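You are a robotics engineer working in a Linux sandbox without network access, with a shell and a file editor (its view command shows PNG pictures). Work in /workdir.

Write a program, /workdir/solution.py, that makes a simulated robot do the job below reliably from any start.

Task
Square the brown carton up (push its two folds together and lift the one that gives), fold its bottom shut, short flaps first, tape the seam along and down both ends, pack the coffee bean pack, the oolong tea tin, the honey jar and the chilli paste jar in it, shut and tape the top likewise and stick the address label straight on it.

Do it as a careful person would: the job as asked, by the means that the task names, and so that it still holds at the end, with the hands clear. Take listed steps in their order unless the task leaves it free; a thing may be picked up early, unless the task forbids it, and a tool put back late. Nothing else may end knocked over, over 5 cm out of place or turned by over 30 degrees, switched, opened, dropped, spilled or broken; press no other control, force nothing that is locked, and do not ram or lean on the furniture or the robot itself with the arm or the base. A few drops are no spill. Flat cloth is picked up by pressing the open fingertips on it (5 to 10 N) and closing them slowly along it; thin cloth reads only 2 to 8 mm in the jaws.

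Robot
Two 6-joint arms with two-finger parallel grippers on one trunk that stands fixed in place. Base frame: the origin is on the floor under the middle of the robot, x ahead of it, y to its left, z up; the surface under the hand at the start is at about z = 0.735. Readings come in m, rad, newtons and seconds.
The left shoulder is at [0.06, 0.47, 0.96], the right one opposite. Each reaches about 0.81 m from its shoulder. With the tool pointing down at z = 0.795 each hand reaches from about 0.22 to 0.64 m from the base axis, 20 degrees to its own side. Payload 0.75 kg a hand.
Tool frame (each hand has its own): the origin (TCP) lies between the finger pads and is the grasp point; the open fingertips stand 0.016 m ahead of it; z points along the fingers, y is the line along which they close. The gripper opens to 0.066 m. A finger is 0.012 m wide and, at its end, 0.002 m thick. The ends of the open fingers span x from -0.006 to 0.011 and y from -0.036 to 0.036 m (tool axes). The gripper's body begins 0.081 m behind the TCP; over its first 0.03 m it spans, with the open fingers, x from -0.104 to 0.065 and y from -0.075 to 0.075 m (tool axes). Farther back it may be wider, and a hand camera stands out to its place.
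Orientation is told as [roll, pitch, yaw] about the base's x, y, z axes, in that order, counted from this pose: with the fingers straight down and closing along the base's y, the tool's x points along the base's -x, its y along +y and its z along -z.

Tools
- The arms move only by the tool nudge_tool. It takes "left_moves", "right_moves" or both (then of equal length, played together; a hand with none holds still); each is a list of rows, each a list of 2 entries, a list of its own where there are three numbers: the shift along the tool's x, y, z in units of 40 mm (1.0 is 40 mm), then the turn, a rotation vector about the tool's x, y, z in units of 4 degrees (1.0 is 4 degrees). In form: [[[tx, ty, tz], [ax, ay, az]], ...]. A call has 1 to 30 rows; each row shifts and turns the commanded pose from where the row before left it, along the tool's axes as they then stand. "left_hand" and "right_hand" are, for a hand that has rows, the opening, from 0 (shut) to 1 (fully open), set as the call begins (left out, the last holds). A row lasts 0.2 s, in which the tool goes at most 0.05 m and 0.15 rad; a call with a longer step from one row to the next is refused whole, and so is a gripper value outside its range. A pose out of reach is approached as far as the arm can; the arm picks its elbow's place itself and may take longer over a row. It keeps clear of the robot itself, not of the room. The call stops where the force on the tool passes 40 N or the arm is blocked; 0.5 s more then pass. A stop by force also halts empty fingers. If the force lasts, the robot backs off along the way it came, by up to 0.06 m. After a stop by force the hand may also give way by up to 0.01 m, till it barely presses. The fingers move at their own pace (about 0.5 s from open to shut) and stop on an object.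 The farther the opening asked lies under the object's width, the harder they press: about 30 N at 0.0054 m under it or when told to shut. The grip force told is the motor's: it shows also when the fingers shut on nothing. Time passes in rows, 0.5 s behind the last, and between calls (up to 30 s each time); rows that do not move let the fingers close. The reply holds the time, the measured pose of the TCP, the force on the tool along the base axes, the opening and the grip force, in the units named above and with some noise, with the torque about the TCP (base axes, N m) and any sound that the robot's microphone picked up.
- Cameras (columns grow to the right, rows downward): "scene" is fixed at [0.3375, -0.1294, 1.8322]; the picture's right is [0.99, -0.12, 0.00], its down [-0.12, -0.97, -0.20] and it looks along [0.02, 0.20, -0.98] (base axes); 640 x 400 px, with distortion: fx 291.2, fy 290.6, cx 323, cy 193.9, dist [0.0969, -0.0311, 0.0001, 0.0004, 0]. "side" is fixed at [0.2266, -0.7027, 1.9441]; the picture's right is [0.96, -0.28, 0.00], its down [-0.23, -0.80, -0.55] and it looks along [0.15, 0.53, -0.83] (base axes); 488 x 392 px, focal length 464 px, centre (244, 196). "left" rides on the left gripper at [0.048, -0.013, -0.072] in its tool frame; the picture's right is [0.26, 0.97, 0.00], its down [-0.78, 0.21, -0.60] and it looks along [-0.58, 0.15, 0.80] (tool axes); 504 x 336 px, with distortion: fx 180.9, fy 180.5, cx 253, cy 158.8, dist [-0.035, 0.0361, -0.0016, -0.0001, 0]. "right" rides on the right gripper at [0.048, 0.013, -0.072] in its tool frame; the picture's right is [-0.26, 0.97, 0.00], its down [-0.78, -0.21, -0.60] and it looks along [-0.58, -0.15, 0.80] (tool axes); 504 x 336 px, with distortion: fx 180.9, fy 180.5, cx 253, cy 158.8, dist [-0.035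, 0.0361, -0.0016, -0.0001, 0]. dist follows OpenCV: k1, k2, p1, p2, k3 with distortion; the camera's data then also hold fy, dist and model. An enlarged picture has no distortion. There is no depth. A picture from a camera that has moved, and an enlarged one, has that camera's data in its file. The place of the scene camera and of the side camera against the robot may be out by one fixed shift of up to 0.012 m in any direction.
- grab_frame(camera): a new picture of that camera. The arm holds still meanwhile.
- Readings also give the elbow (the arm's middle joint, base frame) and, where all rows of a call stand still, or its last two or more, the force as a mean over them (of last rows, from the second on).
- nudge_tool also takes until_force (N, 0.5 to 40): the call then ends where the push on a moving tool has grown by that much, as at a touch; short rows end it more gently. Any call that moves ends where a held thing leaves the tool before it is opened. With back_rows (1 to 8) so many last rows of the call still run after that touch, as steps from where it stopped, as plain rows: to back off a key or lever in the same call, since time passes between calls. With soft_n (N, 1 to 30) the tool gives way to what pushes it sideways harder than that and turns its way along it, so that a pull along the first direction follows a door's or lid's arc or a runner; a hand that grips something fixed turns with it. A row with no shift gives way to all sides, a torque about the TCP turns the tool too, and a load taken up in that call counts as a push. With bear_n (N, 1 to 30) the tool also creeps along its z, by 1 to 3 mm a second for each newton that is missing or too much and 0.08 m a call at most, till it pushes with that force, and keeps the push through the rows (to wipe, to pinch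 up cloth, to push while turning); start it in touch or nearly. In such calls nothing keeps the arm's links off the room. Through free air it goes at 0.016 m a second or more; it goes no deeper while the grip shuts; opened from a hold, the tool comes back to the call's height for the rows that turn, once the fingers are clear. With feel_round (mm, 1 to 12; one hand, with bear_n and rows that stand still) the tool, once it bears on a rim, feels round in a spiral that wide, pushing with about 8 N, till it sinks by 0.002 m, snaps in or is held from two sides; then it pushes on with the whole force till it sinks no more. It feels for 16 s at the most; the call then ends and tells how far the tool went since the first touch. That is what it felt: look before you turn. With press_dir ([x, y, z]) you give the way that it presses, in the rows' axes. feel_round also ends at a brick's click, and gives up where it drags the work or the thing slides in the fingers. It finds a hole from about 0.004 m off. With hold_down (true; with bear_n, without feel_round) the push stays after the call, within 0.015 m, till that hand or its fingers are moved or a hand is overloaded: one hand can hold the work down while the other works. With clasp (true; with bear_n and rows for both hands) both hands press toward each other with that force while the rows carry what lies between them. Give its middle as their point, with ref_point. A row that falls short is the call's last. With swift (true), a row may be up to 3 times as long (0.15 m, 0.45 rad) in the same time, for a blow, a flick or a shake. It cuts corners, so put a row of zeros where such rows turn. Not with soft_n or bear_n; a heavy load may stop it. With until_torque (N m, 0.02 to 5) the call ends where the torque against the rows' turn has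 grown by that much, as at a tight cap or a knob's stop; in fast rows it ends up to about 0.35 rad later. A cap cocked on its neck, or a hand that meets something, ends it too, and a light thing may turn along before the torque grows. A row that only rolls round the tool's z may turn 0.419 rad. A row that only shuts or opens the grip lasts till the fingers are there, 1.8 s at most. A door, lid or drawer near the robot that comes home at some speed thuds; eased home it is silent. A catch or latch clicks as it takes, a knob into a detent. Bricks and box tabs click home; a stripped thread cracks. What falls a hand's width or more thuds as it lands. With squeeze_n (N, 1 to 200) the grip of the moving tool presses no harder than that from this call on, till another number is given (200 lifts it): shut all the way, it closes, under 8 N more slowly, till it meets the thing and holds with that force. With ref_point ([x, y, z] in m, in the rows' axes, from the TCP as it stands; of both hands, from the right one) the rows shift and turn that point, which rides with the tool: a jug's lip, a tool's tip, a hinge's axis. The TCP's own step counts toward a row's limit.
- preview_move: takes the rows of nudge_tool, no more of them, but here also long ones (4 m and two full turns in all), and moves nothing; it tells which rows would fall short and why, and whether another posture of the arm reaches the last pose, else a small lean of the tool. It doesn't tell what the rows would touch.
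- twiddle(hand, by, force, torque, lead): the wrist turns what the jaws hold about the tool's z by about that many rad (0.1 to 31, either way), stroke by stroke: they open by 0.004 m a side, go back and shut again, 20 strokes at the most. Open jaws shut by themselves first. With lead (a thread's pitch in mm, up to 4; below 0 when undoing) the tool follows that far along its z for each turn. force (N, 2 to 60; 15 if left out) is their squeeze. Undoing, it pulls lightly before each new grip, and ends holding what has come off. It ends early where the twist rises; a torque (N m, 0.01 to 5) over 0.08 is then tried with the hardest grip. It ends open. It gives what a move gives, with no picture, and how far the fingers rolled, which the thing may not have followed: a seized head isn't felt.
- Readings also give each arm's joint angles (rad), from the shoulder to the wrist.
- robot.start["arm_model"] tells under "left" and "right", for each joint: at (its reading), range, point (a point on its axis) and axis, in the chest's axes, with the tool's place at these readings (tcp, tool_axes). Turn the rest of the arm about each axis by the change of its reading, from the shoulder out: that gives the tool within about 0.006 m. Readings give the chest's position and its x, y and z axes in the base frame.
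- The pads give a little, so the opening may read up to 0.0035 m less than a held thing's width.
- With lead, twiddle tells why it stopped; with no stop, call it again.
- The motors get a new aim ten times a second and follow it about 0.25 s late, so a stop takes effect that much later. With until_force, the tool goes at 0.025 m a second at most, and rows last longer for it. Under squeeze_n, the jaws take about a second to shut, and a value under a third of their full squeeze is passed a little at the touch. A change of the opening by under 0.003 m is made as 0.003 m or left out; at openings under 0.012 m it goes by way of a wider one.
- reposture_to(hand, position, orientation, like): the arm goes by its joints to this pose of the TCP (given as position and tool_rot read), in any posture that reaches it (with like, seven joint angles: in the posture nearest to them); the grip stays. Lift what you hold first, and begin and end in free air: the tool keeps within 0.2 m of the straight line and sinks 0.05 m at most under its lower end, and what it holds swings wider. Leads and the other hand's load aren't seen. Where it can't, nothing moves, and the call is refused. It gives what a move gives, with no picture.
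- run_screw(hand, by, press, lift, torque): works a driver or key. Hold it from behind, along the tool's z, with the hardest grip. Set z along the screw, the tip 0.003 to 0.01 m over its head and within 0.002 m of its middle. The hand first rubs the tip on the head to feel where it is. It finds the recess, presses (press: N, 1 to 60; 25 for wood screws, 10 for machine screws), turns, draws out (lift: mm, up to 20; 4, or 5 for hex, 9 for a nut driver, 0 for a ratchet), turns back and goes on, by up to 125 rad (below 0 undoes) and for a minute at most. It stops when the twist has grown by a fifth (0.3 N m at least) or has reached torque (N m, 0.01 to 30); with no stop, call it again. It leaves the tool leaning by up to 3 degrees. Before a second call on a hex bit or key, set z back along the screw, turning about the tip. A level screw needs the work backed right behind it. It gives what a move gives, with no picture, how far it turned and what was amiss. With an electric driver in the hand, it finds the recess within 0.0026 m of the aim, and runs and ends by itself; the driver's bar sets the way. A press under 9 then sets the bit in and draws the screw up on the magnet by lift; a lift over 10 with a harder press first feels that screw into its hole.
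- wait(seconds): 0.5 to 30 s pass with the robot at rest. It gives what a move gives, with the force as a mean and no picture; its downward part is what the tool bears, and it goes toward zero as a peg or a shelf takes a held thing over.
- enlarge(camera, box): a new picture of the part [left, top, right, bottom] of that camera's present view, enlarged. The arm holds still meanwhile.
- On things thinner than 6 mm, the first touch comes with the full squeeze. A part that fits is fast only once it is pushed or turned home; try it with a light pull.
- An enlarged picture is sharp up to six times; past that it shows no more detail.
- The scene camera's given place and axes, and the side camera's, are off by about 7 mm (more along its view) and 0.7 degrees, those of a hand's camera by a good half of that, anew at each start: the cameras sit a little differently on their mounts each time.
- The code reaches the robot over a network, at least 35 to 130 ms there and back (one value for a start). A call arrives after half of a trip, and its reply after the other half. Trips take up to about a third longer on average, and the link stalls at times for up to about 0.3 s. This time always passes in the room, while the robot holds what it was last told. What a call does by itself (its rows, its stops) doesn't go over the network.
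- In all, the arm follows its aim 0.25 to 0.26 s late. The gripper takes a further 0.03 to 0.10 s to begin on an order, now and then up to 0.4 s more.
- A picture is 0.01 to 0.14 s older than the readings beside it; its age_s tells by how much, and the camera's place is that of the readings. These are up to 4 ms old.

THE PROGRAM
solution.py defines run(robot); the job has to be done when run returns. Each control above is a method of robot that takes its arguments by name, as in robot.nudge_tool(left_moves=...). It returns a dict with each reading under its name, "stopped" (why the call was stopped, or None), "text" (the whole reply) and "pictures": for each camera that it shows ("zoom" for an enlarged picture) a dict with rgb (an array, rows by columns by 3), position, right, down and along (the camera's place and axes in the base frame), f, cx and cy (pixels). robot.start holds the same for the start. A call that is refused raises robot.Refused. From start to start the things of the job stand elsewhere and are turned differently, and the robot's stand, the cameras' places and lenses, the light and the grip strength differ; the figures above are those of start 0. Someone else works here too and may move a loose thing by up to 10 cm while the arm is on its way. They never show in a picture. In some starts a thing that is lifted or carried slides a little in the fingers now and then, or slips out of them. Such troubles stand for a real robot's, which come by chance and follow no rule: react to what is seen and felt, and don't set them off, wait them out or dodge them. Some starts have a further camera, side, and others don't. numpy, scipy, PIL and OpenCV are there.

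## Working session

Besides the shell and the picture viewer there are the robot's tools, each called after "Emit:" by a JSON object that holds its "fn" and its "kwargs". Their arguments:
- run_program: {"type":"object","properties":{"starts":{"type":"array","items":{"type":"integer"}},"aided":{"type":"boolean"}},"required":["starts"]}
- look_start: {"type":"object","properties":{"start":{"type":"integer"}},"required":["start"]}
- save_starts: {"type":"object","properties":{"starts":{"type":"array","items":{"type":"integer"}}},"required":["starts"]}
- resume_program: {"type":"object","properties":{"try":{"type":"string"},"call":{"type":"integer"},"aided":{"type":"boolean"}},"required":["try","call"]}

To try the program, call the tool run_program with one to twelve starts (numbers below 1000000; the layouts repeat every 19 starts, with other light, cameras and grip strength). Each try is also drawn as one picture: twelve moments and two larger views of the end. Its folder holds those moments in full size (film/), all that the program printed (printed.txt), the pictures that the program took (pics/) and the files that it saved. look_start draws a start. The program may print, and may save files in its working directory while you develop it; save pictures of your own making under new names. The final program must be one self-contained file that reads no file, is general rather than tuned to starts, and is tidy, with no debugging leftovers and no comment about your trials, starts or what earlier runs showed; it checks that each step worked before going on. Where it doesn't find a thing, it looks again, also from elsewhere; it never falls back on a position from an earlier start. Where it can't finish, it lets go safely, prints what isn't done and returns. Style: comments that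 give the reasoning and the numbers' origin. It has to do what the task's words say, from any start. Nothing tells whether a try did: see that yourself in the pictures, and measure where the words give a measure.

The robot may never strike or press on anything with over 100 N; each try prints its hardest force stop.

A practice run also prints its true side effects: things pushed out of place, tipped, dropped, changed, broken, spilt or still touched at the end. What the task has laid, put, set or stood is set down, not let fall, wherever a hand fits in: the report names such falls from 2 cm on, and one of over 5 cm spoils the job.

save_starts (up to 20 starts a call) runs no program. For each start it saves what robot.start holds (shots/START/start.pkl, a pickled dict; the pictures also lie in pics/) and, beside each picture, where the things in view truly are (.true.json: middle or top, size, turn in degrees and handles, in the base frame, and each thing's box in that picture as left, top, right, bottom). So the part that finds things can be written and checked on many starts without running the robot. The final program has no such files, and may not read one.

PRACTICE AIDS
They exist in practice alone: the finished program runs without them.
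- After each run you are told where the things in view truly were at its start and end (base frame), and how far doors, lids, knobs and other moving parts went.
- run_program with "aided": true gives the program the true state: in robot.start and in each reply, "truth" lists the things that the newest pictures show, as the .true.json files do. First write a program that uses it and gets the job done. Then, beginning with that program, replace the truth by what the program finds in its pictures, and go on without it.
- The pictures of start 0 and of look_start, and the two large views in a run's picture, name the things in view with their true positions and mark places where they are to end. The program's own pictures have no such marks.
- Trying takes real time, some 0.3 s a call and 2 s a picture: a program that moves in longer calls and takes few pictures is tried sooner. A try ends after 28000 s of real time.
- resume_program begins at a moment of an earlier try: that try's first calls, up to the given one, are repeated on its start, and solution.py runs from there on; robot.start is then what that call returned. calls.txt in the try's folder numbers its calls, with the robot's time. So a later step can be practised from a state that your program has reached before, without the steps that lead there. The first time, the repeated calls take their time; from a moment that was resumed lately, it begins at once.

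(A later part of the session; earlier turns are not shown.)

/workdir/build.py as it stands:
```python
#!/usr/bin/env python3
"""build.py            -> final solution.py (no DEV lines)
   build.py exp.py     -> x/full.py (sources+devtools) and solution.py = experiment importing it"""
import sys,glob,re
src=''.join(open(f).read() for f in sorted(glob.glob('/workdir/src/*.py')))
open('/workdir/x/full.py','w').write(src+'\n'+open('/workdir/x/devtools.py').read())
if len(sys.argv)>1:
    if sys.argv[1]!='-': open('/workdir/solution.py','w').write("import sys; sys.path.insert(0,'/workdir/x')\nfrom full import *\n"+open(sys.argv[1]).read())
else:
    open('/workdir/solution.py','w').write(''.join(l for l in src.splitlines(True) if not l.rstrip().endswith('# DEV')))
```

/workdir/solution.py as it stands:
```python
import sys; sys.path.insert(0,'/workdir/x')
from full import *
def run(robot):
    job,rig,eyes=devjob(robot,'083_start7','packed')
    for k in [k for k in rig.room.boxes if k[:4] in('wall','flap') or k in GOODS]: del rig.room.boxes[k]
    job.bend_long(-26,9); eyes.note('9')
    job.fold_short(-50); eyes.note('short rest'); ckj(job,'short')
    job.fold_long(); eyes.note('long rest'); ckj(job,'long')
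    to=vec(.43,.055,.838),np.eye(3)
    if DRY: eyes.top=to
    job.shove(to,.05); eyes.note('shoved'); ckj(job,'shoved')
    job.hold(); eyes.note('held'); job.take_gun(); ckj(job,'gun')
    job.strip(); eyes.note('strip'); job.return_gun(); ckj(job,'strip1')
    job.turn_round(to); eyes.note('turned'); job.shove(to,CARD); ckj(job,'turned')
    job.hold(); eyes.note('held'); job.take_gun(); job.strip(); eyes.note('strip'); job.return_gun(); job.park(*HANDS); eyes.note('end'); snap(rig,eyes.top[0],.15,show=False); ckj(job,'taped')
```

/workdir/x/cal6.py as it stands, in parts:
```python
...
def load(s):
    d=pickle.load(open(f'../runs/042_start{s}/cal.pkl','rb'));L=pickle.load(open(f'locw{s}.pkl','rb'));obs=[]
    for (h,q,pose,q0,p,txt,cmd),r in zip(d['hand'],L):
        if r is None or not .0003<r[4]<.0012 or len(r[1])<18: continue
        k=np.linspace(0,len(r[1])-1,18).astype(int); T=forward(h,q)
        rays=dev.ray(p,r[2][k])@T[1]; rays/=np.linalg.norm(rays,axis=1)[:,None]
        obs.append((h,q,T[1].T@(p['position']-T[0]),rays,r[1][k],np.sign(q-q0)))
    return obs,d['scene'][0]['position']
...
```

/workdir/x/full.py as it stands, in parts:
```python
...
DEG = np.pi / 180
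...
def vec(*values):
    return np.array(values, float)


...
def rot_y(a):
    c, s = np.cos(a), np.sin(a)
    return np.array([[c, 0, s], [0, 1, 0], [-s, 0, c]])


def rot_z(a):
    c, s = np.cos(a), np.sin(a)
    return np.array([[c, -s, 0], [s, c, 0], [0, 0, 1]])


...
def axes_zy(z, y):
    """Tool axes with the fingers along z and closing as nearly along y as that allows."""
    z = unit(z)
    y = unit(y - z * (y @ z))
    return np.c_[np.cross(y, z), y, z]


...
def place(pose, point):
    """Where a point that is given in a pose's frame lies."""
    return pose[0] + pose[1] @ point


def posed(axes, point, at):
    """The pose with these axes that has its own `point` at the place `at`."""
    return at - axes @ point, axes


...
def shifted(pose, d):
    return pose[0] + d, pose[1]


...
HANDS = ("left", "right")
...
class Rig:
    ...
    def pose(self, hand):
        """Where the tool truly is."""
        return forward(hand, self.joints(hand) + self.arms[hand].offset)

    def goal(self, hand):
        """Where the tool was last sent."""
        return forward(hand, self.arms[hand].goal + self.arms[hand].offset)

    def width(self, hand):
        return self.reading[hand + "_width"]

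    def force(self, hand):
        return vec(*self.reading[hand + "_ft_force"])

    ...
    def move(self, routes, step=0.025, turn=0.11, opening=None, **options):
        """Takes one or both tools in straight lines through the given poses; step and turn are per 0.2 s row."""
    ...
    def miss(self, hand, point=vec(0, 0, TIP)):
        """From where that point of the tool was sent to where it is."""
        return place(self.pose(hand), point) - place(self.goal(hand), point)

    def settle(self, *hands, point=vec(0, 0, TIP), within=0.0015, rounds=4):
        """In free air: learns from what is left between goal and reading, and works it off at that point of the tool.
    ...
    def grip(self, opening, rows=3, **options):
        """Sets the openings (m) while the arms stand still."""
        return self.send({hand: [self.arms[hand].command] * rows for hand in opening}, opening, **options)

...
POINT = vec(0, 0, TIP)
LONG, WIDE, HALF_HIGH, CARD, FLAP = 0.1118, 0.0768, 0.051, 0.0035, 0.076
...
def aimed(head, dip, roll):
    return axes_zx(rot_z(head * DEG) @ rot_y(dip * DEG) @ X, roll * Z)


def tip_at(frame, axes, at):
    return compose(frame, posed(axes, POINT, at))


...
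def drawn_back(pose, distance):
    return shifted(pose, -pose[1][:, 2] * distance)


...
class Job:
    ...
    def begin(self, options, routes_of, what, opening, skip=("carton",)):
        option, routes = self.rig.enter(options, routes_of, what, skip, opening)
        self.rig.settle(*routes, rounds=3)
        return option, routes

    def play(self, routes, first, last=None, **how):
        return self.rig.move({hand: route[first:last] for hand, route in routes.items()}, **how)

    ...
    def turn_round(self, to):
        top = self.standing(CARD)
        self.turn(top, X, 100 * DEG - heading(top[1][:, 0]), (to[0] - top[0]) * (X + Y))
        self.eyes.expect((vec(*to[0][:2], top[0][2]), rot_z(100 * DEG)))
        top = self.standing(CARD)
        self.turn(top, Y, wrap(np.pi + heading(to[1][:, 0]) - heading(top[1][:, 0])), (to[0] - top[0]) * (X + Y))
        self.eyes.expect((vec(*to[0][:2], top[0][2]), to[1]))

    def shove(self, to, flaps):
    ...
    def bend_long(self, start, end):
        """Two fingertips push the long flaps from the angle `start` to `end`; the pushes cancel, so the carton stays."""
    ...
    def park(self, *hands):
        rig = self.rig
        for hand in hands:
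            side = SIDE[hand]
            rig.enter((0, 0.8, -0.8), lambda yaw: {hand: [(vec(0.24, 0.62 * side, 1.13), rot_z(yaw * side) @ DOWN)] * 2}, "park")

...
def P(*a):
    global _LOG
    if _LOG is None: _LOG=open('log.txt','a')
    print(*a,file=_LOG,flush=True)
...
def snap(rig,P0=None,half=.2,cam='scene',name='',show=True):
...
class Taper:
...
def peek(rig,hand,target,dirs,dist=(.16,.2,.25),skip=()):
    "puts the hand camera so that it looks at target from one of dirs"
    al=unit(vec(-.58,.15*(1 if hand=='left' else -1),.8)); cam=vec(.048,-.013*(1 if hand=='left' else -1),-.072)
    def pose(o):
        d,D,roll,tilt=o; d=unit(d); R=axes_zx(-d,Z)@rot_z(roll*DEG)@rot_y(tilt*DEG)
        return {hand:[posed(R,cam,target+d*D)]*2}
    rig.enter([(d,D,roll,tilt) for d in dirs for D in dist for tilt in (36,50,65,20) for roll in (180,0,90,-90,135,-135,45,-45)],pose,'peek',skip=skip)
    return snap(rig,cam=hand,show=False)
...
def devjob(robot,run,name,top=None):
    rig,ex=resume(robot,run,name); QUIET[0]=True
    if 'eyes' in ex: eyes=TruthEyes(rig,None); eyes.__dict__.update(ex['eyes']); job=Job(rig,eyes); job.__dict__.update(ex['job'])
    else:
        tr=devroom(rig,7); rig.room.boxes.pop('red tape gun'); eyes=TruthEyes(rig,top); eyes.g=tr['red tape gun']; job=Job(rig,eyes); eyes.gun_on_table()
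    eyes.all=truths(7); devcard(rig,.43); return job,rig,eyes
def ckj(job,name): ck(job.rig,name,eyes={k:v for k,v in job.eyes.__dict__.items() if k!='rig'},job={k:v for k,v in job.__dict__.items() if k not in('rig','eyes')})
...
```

View /workdir/v/m.png

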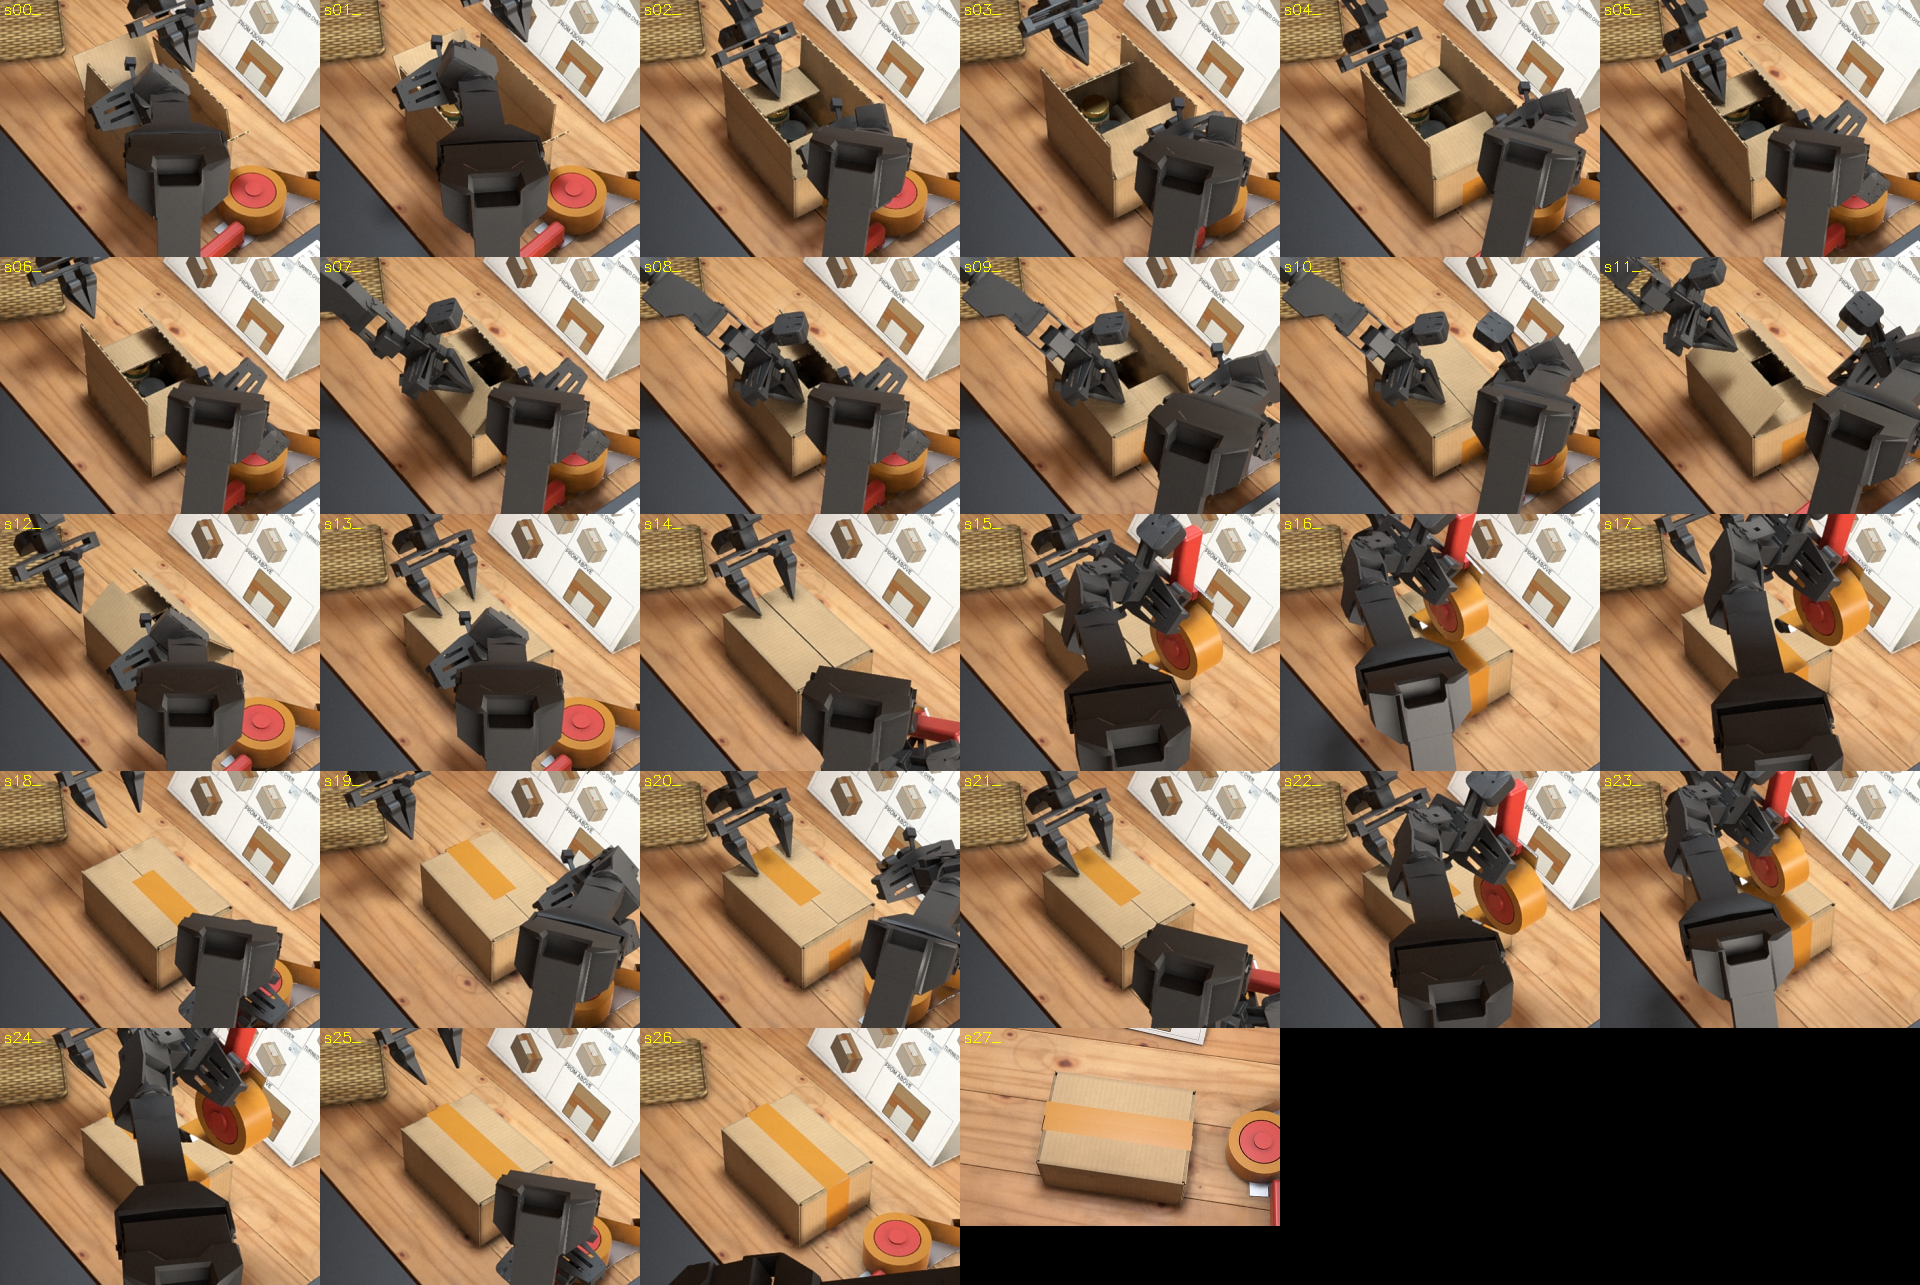

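```bash
cd /workdir
grep CK runs/085_start7/log.txt; cat > e1.py <<'E'
def run(robot):
    job,rig,eyes=devjob(robot,'085_start7','taped')
    L=vec(.40,-.354,.80)
    snap(rig,L,.1,'side',show=False); snap(rig,L,.1,'scene',show=False)
    for d in ([-.3,1,.3],[-1,0,.5],[-.7,-1,.3],[0,0,1]):
        try: peek(rig,'right',L,[vec(*d)],dist=(.13,.16,.2))
        except Trouble as e: P(e)
    P([t for n,t in rig.robot.truth.items() if 'label' in n])
    job.park('right'); snap(rig,vec(.7,.1,.85),.2,'side',show=False)
E
./build.py e1.py; ./dry 7; grep -E "CHOICE|there" /tmp/dry/log.txt; python3 -c "
import json,glob
for f in glob.glob('shots/7/pics/*scene.true.json'):
    for t in json.load(open(f)):
        if 'label' in t['name']: print(t)"
```

```text
CK short 423
CK long 463
CK shoved 487
CK gun 502
CK strip1 538
CK turned 565
CK taped 621
               ~~~~~~^^^^^^^^^^^^^^^^^^^^^^^^
    raise LinAlgError("SVD did not converge")
numpy.linalg.LinAlgError: SVD did not converge
   CHOICE peek 1.0 (array([-0.3,  1. ,  0.3]), 0.16, 180, 20)
   CHOICE peek 1.0 (array([-1. ,  0. ,  0.5]), 0.13, 180, 50)
   CHOICE peek 1.0 (array([-0.7, -1. ,  0.3]), 0.13, 180, 65)Traceback (most recent call last):
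  File "<string>", line 5, in <module>
    if 'label' in t['name']: print(t)
                  ~^^^^^^^^
TypeError: string indices must be integers, not 'str'
```

```bash
cd /workdir; sed -i 's/,\[0,0,1\])/,[-.1,0,1])/' e1.py; ./build.py e1.py; ./dry 7
```

```text
dry ok, rows 105
```

Emit:
{"fn": "resume_program", "kwargs": {"try": "085_start7", "call": 621, "aided": true}}

```text
start 7: the program ran to its end; ended at 1030 s after 19 calls; force stops 0; side effects: none; picture: runs/086_start7/film.png
truly, at the start (base frame, m): brown carton middle [0.361, 0.13, 0.737], turned -91.0 degrees; coffee bean pack middle [0.369, 0.528, 0.779], turned -28.0 degrees; brown carton inside top [0.316, 0.131, 0.813], turned -91.0 degrees; oolong tea tin middle [0.449, 0.486, 0.776], turned -28.0 degrees; honey jar middle [0.327, 0.449, 0.771], turned -28.0 degrees; chilli paste jar middle [0.406, 0.406, 0.765], turned -28.0 degrees; address label middle [0.394, -0.356, 0.81], turned -90.0 degrees; label feeder middle [0.42, -0.356, 0.772], turned -90.0 degrees; red tape gun middle [0.419, -0.195, 0.764], turned 4.0 degrees; flat produce tray middle [0.388, 0.467, 0.742], turned -28.0 degrees; brown carton left bottom flap middle [0.276, 0.166, 0.743], turned to 0.0 degrees (shut 90.0, open 0.0); brown carton left wall middle [0.361, 0.165, 0.743], turned to 2.0 degrees (shut 90.0, open 0.0); brown carton front bottom flap middle [0.272, 0.131, 0.737], turned to 0.0 degrees (shut 90.0, open 0.0)
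truly, at the end (base frame, m): brown carton middle [0.494, 0.052, 0.787], turned -90.0 degrees; coffee bean pack middle [0.418, 0.142, 0.781], turned -179.0 degrees; oolong tea tin middle [0.419, -0.023, 0.778], turned -177.0 degrees; honey jar middle [0.42, 0.039, 0.769], turned 151.0 degrees; chilli paste jar middle [0.422, 0.094, 0.767], turned -180.0 degrees; address label middle [0.394, -0.356, 0.81], turned -90.0 degrees
truly, parts that move: brown carton left bottom flap turns from 90 (shut) to 0 (open) degrees: 0 at the start, 0 to 89.8 on the way, 89.7 at the end; brown carton left wall turns from 90 (shut) to 0 (open) degrees: 2 at the start, 2 to 90.5 on the way, 88.9 at the end; brown carton front bottom flap turns from 90 (shut) to 0 (open) degrees: 0 at the start, 0 to 90.1 on the way, 90 at the end; brown carton back top flap turns from 90 (shut) to 0 (open) degrees: -26 at the start, -26 to 90.3 on the way, 90.3 at the end; brown carton back wall turns from 90 (shut) to 0 (open) degrees: 89.5 at the start, 89.5 to 91.1 on the way, 91.1 at the end; brown carton right top flap turns from 90 (shut) to 0 (open) degrees: -32.3 at the start, -32.3 to 90 on the way, 90 at the end; brown carton right wall turns from 90 (shut) to 0 (open) degrees: 90.5 at the start, 88.9 to 90.5 on the way, 88.9 at the end; brown carton left top flap turns from 90 (shut) to 0 (open) degrees: -32.5 at the start, -32.5 to 95.1 on the way, 90 at the end
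```

```bash
cd /workdir; C=700 ./L 3 640
```

```text
/workdir/runs/086_start7
   CHOICE peek 1.0 (array([-0.3,  1. ,  0.3]), 0.16, 180, 20)
   CHOICE peek 1.0 (array([-1. ,  0. ,  0.5]), 0.13, 180, 50)
   CHOICE peek 1.0 (array([-0.7, -1. ,  0.3]), 0.16, 180, 50)
   CHOICE peek 1.0 (array([-0.1,  0. ,  1. ]), 0.13, 180, 36)
[{'name': 'address label', 'centre': [0.4082, -0.3539, 0.81], 'size': [0.076, 0.114, 0.0], 'yaw': -89.4, 'tilt': 0, 'foot_top_z': [0.81, 0.811]}, {'name': 'label feeder', 'centre': [0.4342, -0.3536, 0.772], 'size': [0.12, 0.118, 0.075], 'yaw': -89.4, 'tilt': 0, 'foot_top_z': [0.735, 0.81]}]
   CHOICE park 1.0 0
```

View /workdir/v/m.png

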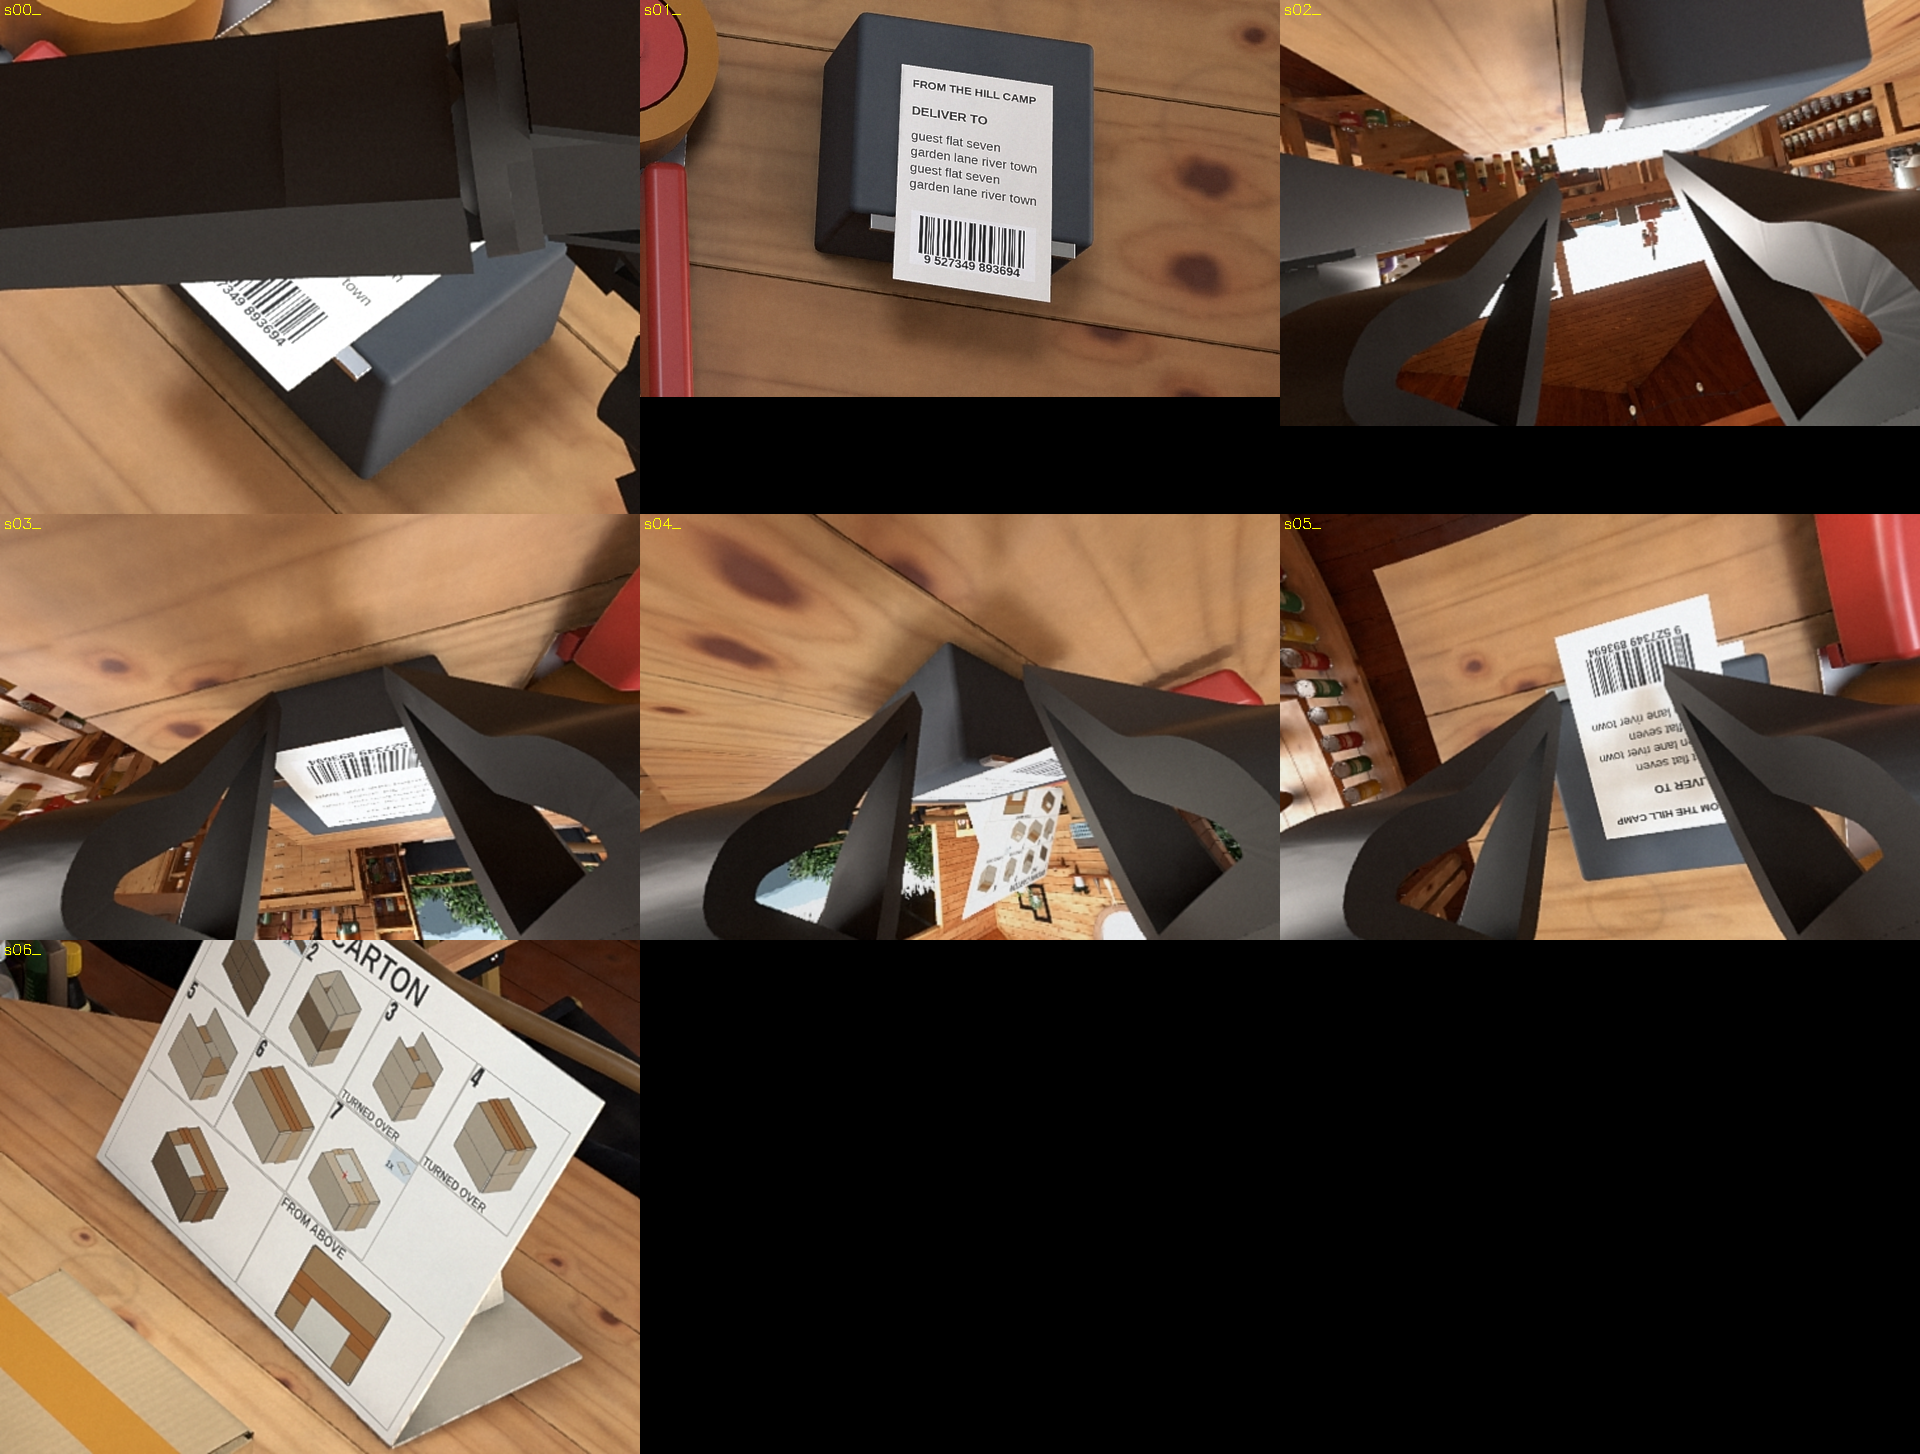

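```bash
cd /workdir; python3 - <<'E'
import cv2,numpy as np
im=cv2.imread('runs/086_start7/s06_.png'); print(im.shape); k=im.shape[1]/640
src=np.float32([[316,1246-940],[391,1318-940],[349,1385-940],[275,1312-940]])*k
H=cv2.getPerspectiveTransform(src,np.float32([[60,60],[60+224*3,60],[60+224*3,60+157*3],[60,60+157*3]]))
cv2.imwrite('v/a.png',cv2.warpPerspective(im,H,(800,600),flags=cv2.INTER_CUBIC))
E
```

```text
(392, 488, 3)
```

View /workdir/v/a.png

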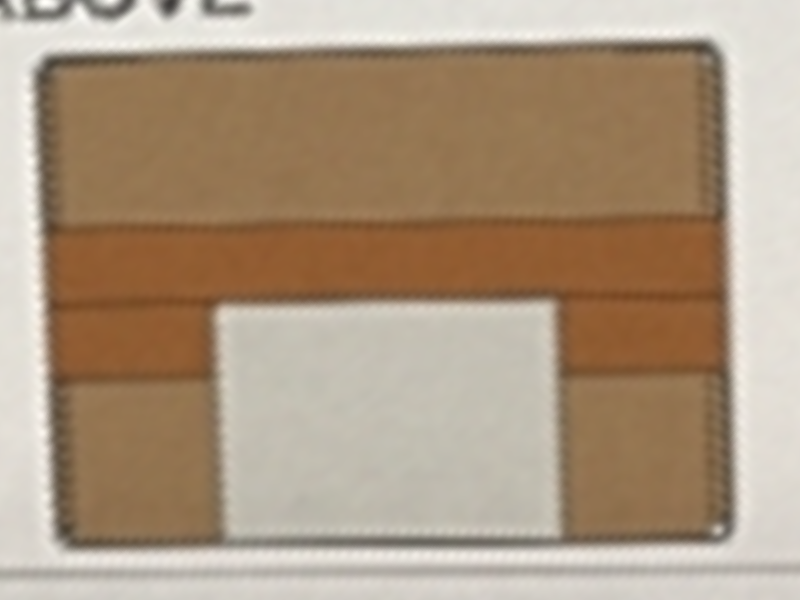

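```bash
cd /workdir; cat > e1.py <<'E'
def lab(rig,tag,cams=('side',)):
    p=rig.pose('right')[0]
    for c in cams: snap(rig,p,.1,c,show=False)
    t=rig.robot.truth.get('address label'); P('   LABEL',tag,t and (t['centre'],t['size'],t['yaw'],t['tilt'],t['foot_top_z']),rig.width('right'),np.round(p,3),rig.force('right'))
def run(robot):
    job,rig,eyes=devjob(robot,'085_start7','taped')
    end=vec(.4082-.057,-.3545,.8105)
    def at(dip,roll,p,head=0):
        z=rot_z(head*DEG)@rot_y(dip*DEG)@X
        return posed(axes_zy(z,roll*Z),POINT,p)
    def routes_of(o):
        g=at(*o,end+X*.013); return {'right':[shifted(g,vec(-.03,0,.006)),g,shifted(g,vec(0,0,.08))]}
    o,r=job.begin([(d,ro) for d in (35,42) for ro in (1,-1)],routes_of,'label',.025,('label feeder',))
    job.play(r,1,2,step=.008); rig.settle('right'); lab(rig,'open',('right',))
    rig.grip({'right':0},rows=4); lab(rig,'pinched',('right','scene')); ckj(job,'pinched')
    g=r['right'][1]
    for up in (.015,.04,.09):
        rig.move({'right':shifted(g,vec(0,0,up))},step=.005); lab(rig,f'up {up}',('right','scene'))
    top=eyes.top
    tgt=place(top,vec(-.034,-.044,CARD))
    job.begin([0],lambda _:{'right':[at(*o,tgt+Z*.09,90)]*2},'over',None,())
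    lab(rig,'over',('right','side'))
    peek(rig,'left',tgt+vec(0,.04,.07),[vec(-1,.5,.15),vec(-1,1,.2),vec(1,1,.2)],dist=(.16,.2)); lab(rig,'over',('left',))
    ckj(job,'over')
    for up in (.05,.025,.008):
        rig.move({'right':at(*o,tgt+Z*up,90)},step=.005); lab(rig,f'down {up}',('left',))
E
./build.py e1.py; ./dry 7; grep -E "CHOICE|there" /tmp/dry/log.txt
```

```text
dry ok, rows 182
   CHOICE label 1.0 (42, 1)
   CHOICE over 1.0 0
   CHOICE peek 1.0 (array([-1.  ,  0.5 ,  0.15]), 0.16, 180, 36)
```

Emit:
{"fn": "resume_program", "kwargs": {"try": "085_start7", "call": 621, "aided": true}}

```text
start 7: the program ran to its end; ended at 1038 s after 34 calls; force stops 0; side effects: pc label is still touched; picture: runs/087_start7/film.png
truly, at the start (base frame, m): brown carton middle [0.361, 0.13, 0.737], turned -91.0 degrees; coffee bean pack middle [0.369, 0.528, 0.779], turned -28.0 degrees; brown carton inside top [0.316, 0.131, 0.813], turned -91.0 degrees; oolong tea tin middle [0.449, 0.486, 0.776], turned -28.0 degrees; honey jar middle [0.327, 0.449, 0.771], turned -28.0 degrees; chilli paste jar middle [0.406, 0.406, 0.765], turned -28.0 degrees; address label middle [0.394, -0.356, 0.81], turned -90.0 degrees; label feeder middle [0.42, -0.356, 0.772], turned -90.0 degrees; red tape gun middle [0.419, -0.195, 0.764], turned 4.0 degrees; flat produce tray middle [0.388, 0.467, 0.742], turned -28.0 degrees; brown carton left bottom flap middle [0.276, 0.166, 0.743], turned to 0.0 degrees (shut 90.0, open 0.0); brown carton left wall middle [0.361, 0.165, 0.743], turned to 2.0 degrees (shut 90.0, open 0.0); brown carton front bottom flap middle [0.272, 0.131, 0.737], turned to 0.0 degrees (shut 90.0, open 0.0)
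truly, at the end (base frame, m): brown carton middle [0.495, 0.054, 0.787], turned -90.0 degrees; address label middle [0.385, 0.05, 0.852], turned -1.0 degrees; brown carton right top flap middle [0.417, -0.02, 0.834], turned to 89.9 degrees (shut 90.0, open 0.0); brown carton back top flap middle [0.379, 0.052, 0.838], turned to 90.3 degrees (shut 90.0, open 0.0); brown carton front top flap middle [0.457, 0.055, 0.838], turned to 90.1 degrees (shut 90.0, open 0.0); brown carton right wall middle [0.418, -0.059, 0.787], turned to 88.9 degrees (shut 90.0, open 0.0); brown carton back wall middle [0.341, 0.052, 0.787], turned to 91.1 degrees (shut 90.0, open 0.0); brown carton left top flap middle [0.419, 0.127, 0.834], turned to 89.9 degrees (shut 90.0, open 0.0); brown carton left wall middle [0.418, 0.165, 0.787], turned to 88.9 degrees (shut 90.0, open 0.0); red tape gun middle [0.412, -0.189, 0.764], turned 6.0 degrees; label feeder middle [0.42, -0.356, 0.772], turned -90.0 degrees; carton leaflet middle [0.752, 0.138, 0.868], turned -96.0 degrees; flat produce tray middle [0.388, 0.467, 0.742], turned -28.0 degrees
truly, parts that move: brown carton left bottom flap turns from 90 (shut) to 0 (open) degrees: 0 at the start, 0 to 0 on the way, 0 at the end; brown carton left wall turns from 90 (shut) to 0 (open) degrees: 2 at the start, 2 to 88.9 on the way, 88.9 at the end; brown carton front bottom flap turns from 90 (shut) to 0 (open) degrees: 0 at the start, 0 to 0 on the way, 0 at the end; brown carton right wall turns from 90 (shut) to 0 (open) degrees: 88.9 at the start, 88.9 to 88.9 on the way, 88.9 at the end; brown carton right top flap turns from 90 (shut) to 0 (open) degrees: 90 at the start, 89.9 to 90 on the way, 89.9 at the end; brown carton back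 wall turns from 90 (shut) to 0 (open) degrees: 91.1 at the start, 91.1 to 91.1 on the way, 91.1 at the end; brown carton back top flap turns from 90 (shut) to 0 (open) degrees: 90.3 at the start, 90.3 to 90.3 on the way, 90.3 at the end; brown carton front top flap turns from 90 (shut) to 0 (open) degrees: 90.2 at the start, 90.1 to 90.2 on the way, 90.1 at the end
```

```bash
cd /workdir; C=250 ./L 4 480
```

```text
/workdir/runs/087_start7
   CHOICE label 1.0 (42, 1)
   LABEL open ([0.4082, -0.3539, 0.81], [0.076, 0.114, 0.0], -89.4, 0, [0.809, 0.811]) 0.0248 [ 0.351 -0.353  0.82 ] [-3.  -0.7  1.2]
   LABEL pinched ([0.4092, -0.3538, 0.811], [0.076, 0.114, 0.0], -89.4, 0, [0.81, 0.812]) 0.0078 [ 0.351 -0.352  0.819] [-12.4  -2.3   9.2]
CK pinched 630
   LABEL up 0.015 ([0.4142, -0.3538, 0.823], [0.076, 0.114, 0.0], -89.4, 0, [0.81, 0.835]) 0.0 [ 0.357 -0.353  0.84 ] [ 4.8  0.5 -3.5]
   LABEL up 0.04 ([0.4092, -0.3568, 0.833], [0.076, 0.114, 0.0], -90.4, 22, [0.81, 0.857]) 0.0 [ 0.354 -0.355  0.861] [-1.   1.1 -2.9]
   LABEL up 0.09 ([0.3942, -0.358, 0.861], [0.076, 0.114, 0.0], -90.4, 53, [0.817, 0.905]) 0.0 [ 0.353 -0.356  0.91 ] [ 0.3 -0.5 -1.8]
   CHOICE over 1.0 0
   LABEL over ([0.3923, 0.017, 0.889], [0.076, 0.114, 0.0], 0.6, 88, [0.84, 0.939]) 0.0 [ 0.395 -0.004  0.943] [ 2.5  2.5 -0.3]
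   CHOICE peek 1.0 (array([-1.  ,  0.5 ,  0.15]), 0.16, 180, 36)
   LABEL over ([0.3932, 0.033, 0.895], [0.076, 0.114, 0.0], 0.6, 55, [0.85, 0.94]) 0.0 [ 0.395 -0.005  0.944] [ 2.8  3.8 -0.3]
CK over 649
   LABEL down 0.05 ([0.394, 0.046, 0.869], [0.076, 0.114, 0.0], -0.4, 31, [0.84, 0.898]) 0.0 [ 0.397 -0.006  0.903] [1.  0.8 1.3]
   LABEL down 0.025 ([0.394, 0.05, 0.855], [0.076, 0.114, 0.0], 0.6, 8, [0.84, 0.871]) 0.0 [ 0.397 -0.006  0.875] [-0.1  0.4  0.6]
   LABEL down 0.008 ([0.395, 0.052, 0.852], [0.076, 0.114, 0.0], -0.4, 0, [0.84, 0.865]) 0.0 [ 0.398 -0.004  0.869] [-1.  -5.4 10.1]
```

View /workdir/v/m.png

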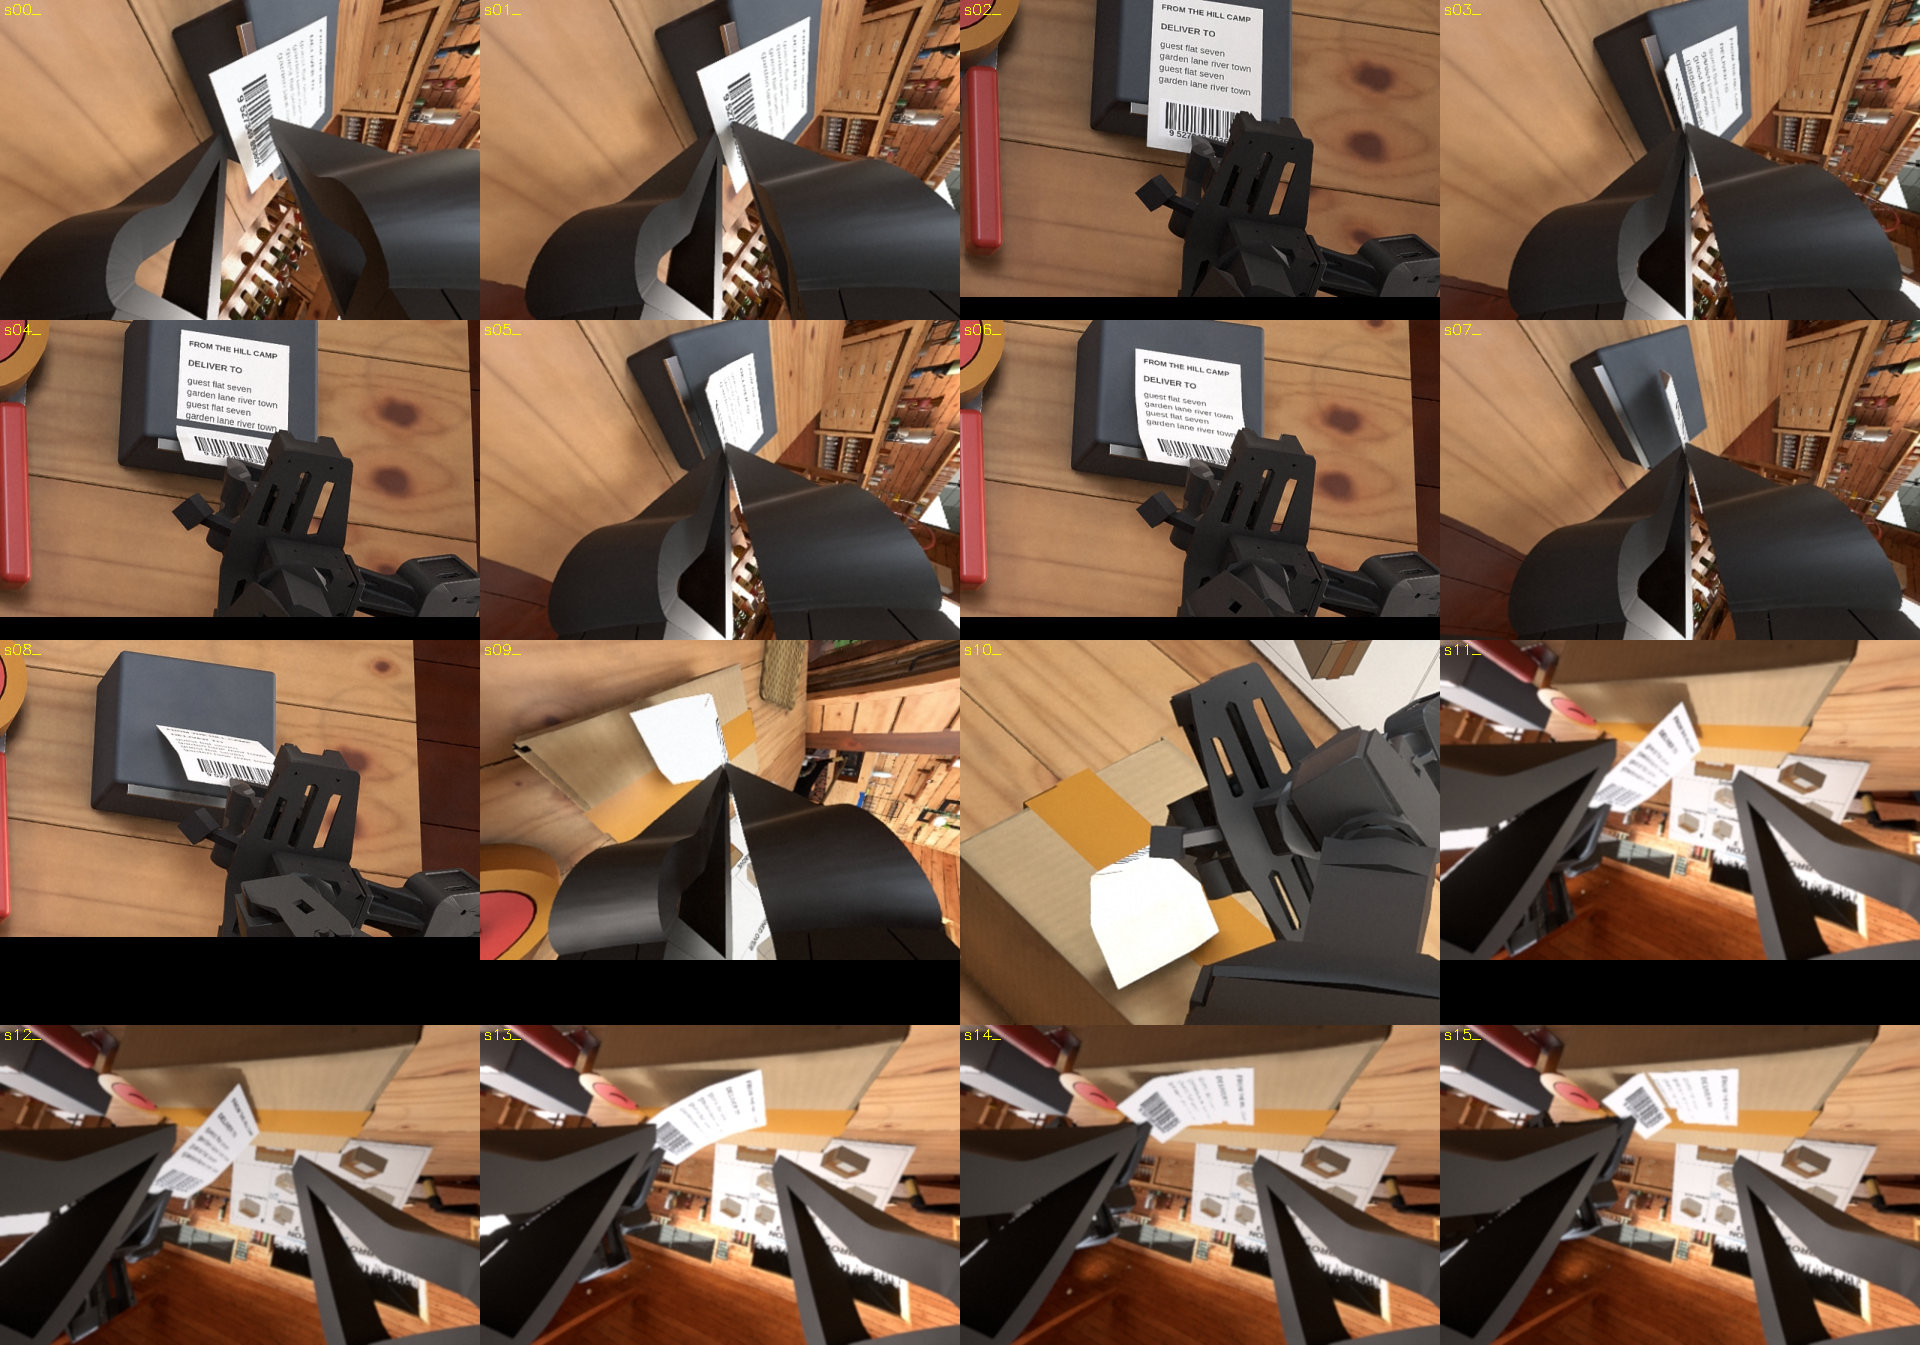

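```bash
cd /workdir; cat > e1.py <<'E'
def lab(rig,tag,cams=('side',)):
    p=vec(.395,.04,.85)
    for c in cams: snap(rig,p,.09,c,show=False)
    t=rig.robot.truth.get('address label'); P('   LABEL',tag,t and (t['centre'],t['yaw'],t['tilt'],t['foot_top_z']),rig.width('right'),[np.round(rig.miss(h)*1000) for h in HANDS],rig.force('left'))
def run(robot):
    job,rig,eyes=devjob(robot,'087_start7','over')
    def at(dip,roll,p,head=0):
        z=rot_z(head*DEG)@rot_y(dip*DEG)@X
        return posed(axes_zy(z,roll*Z),POINT,p)
    top=eyes.top
    tgt=place(top,vec(-.034,-.044,CARD))
    rig.move({'right':at(42,1,tgt+Z*.019,90)},step=.006); lab(rig,'laid',('left',))
    def tip(y,z,roll,x=-.034,dip=60): return tip_at(top,aimed(-90,dip,roll),vec(x,y,CARD+z))
    roll,r=job.begin((1,-1),lambda ro:{'left':[tip(.05,.03,ro),tip(.05,-.008,ro),tip(0,-.008,ro)]},'press',0,('carton','right'))
    job.play(r,1,2,step=.006); lab(rig,'pressed'); job.play(r,2,step=.006); lab(rig,'stroked',('side','left'))
    rig.grip({'right':.012}); lab(rig,'opened',('side','left')); ckj(job,'opened')
    rig.move({'right':drawn_back(rig.goal('right'),.02)},step=.004); lab(rig,'back',('side','left'))
    rig.move({'right':drawn_back(rig.goal('right'),.06)},step=.01); lab(rig,'back',('side','left'))
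    rig.move({'right':shifted(rig.goal('right'),vec(0,-.08,.03))})
    rig.move({'left':tip(-.05,-.008,roll)},step=.006); lab(rig,'stroked',('side','left'))
    rig.move({'left':tip(-.03,.05,roll)},step=.01); lab(rig,'off',('side','left'))
    job.park(*HANDS); lab(rig,'end',('side','scene')); ckj(job,'done')
E
./build.py e1.py; ./dry 7; grep -E "CHOICE|there" /tmp/dry/log.txt
```

```text
dry ok, rows 120
   CHOICE press 1.0 1
   CHOICE park 1.0 0
   CHOICE park 1.0 0
```

Emit:
{"fn": "resume_program", "kwargs": {"try": "087_start7", "call": 649, "aided": true}}

```text
start 7: the program ran to its end; ended at 1066 s after 29 calls; force stops 0; side effects: none; picture: runs/088_start7/film.png
truly, at the start (base frame, m): brown carton middle [0.361, 0.13, 0.737], turned -91.0 degrees; coffee bean pack middle [0.369, 0.528, 0.779], turned -28.0 degrees; brown carton inside top [0.316, 0.131, 0.813], turned -91.0 degrees; oolong tea tin middle [0.449, 0.486, 0.776], turned -28.0 degrees; honey jar middle [0.327, 0.449, 0.771], turned -28.0 degrees; chilli paste jar middle [0.406, 0.406, 0.765], turned -28.0 degrees; address label middle [0.394, -0.356, 0.81], turned -90.0 degrees; label feeder middle [0.42, -0.356, 0.772], turned -90.0 degrees; red tape gun middle [0.419, -0.195, 0.764], turned 4.0 degrees; flat produce tray middle [0.388, 0.467, 0.742], turned -28.0 degrees; brown carton left bottom flap middle [0.276, 0.166, 0.743], turned to 0.0 degrees (shut 90.0, open 0.0); brown carton left wall middle [0.361, 0.165, 0.743], turned to 2.0 degrees (shut 90.0, open 0.0); brown carton front bottom flap middle [0.272, 0.131, 0.737], turned to 0.0 degrees (shut 90.0, open 0.0)
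truly, at the end (base frame, m): brown carton middle [0.498, 0.028, 0.787], turned -88.0 degrees; address label middle [0.389, 0.015, 0.841], turned 1.0 degrees; flat produce tray middle [0.388, 0.467, 0.742], turned -28.0 degrees
truly, parts that move: brown carton left bottom flap turns from 90 (shut) to 0 (open) degrees: 0 at the start, 0 to 0 on the way, 0 at the end; brown carton left wall turns from 90 (shut) to 0 (open) degrees: 2 at the start, 2 to 88.9 on the way, 88.9 at the end; brown carton front bottom flap turns from 90 (shut) to 0 (open) degrees: 0 at the start, 0 to 0 on the way, 0 at the end; brown carton right wall turns from 90 (shut) to 0 (open) degrees: 88.9 at the start, 88.9 to 88.9 on the way, 88.9 at the end; brown carton right top flap turns from 90 (shut) to 0 (open) degrees: 90 at the start, 89.9 to 90 on the way, 89.9 at the end; brown carton back wall turns from 90 (shut) to 0 (open) degrees: 91.1 at the start, 91.1 to 91.1 on the way, 91.1 at the end; brown carton back top flap turns from 90 (shut) to 0 (open) degrees: 90.3 at the start, 90.2 to 90.3 on the way, 90.2 at the end; brown carton front top flap turns from 90 (shut) to 0 (open) degrees: 90.2 at the start, 90.1 to 90.2 on the way, 90.1 at the end
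```

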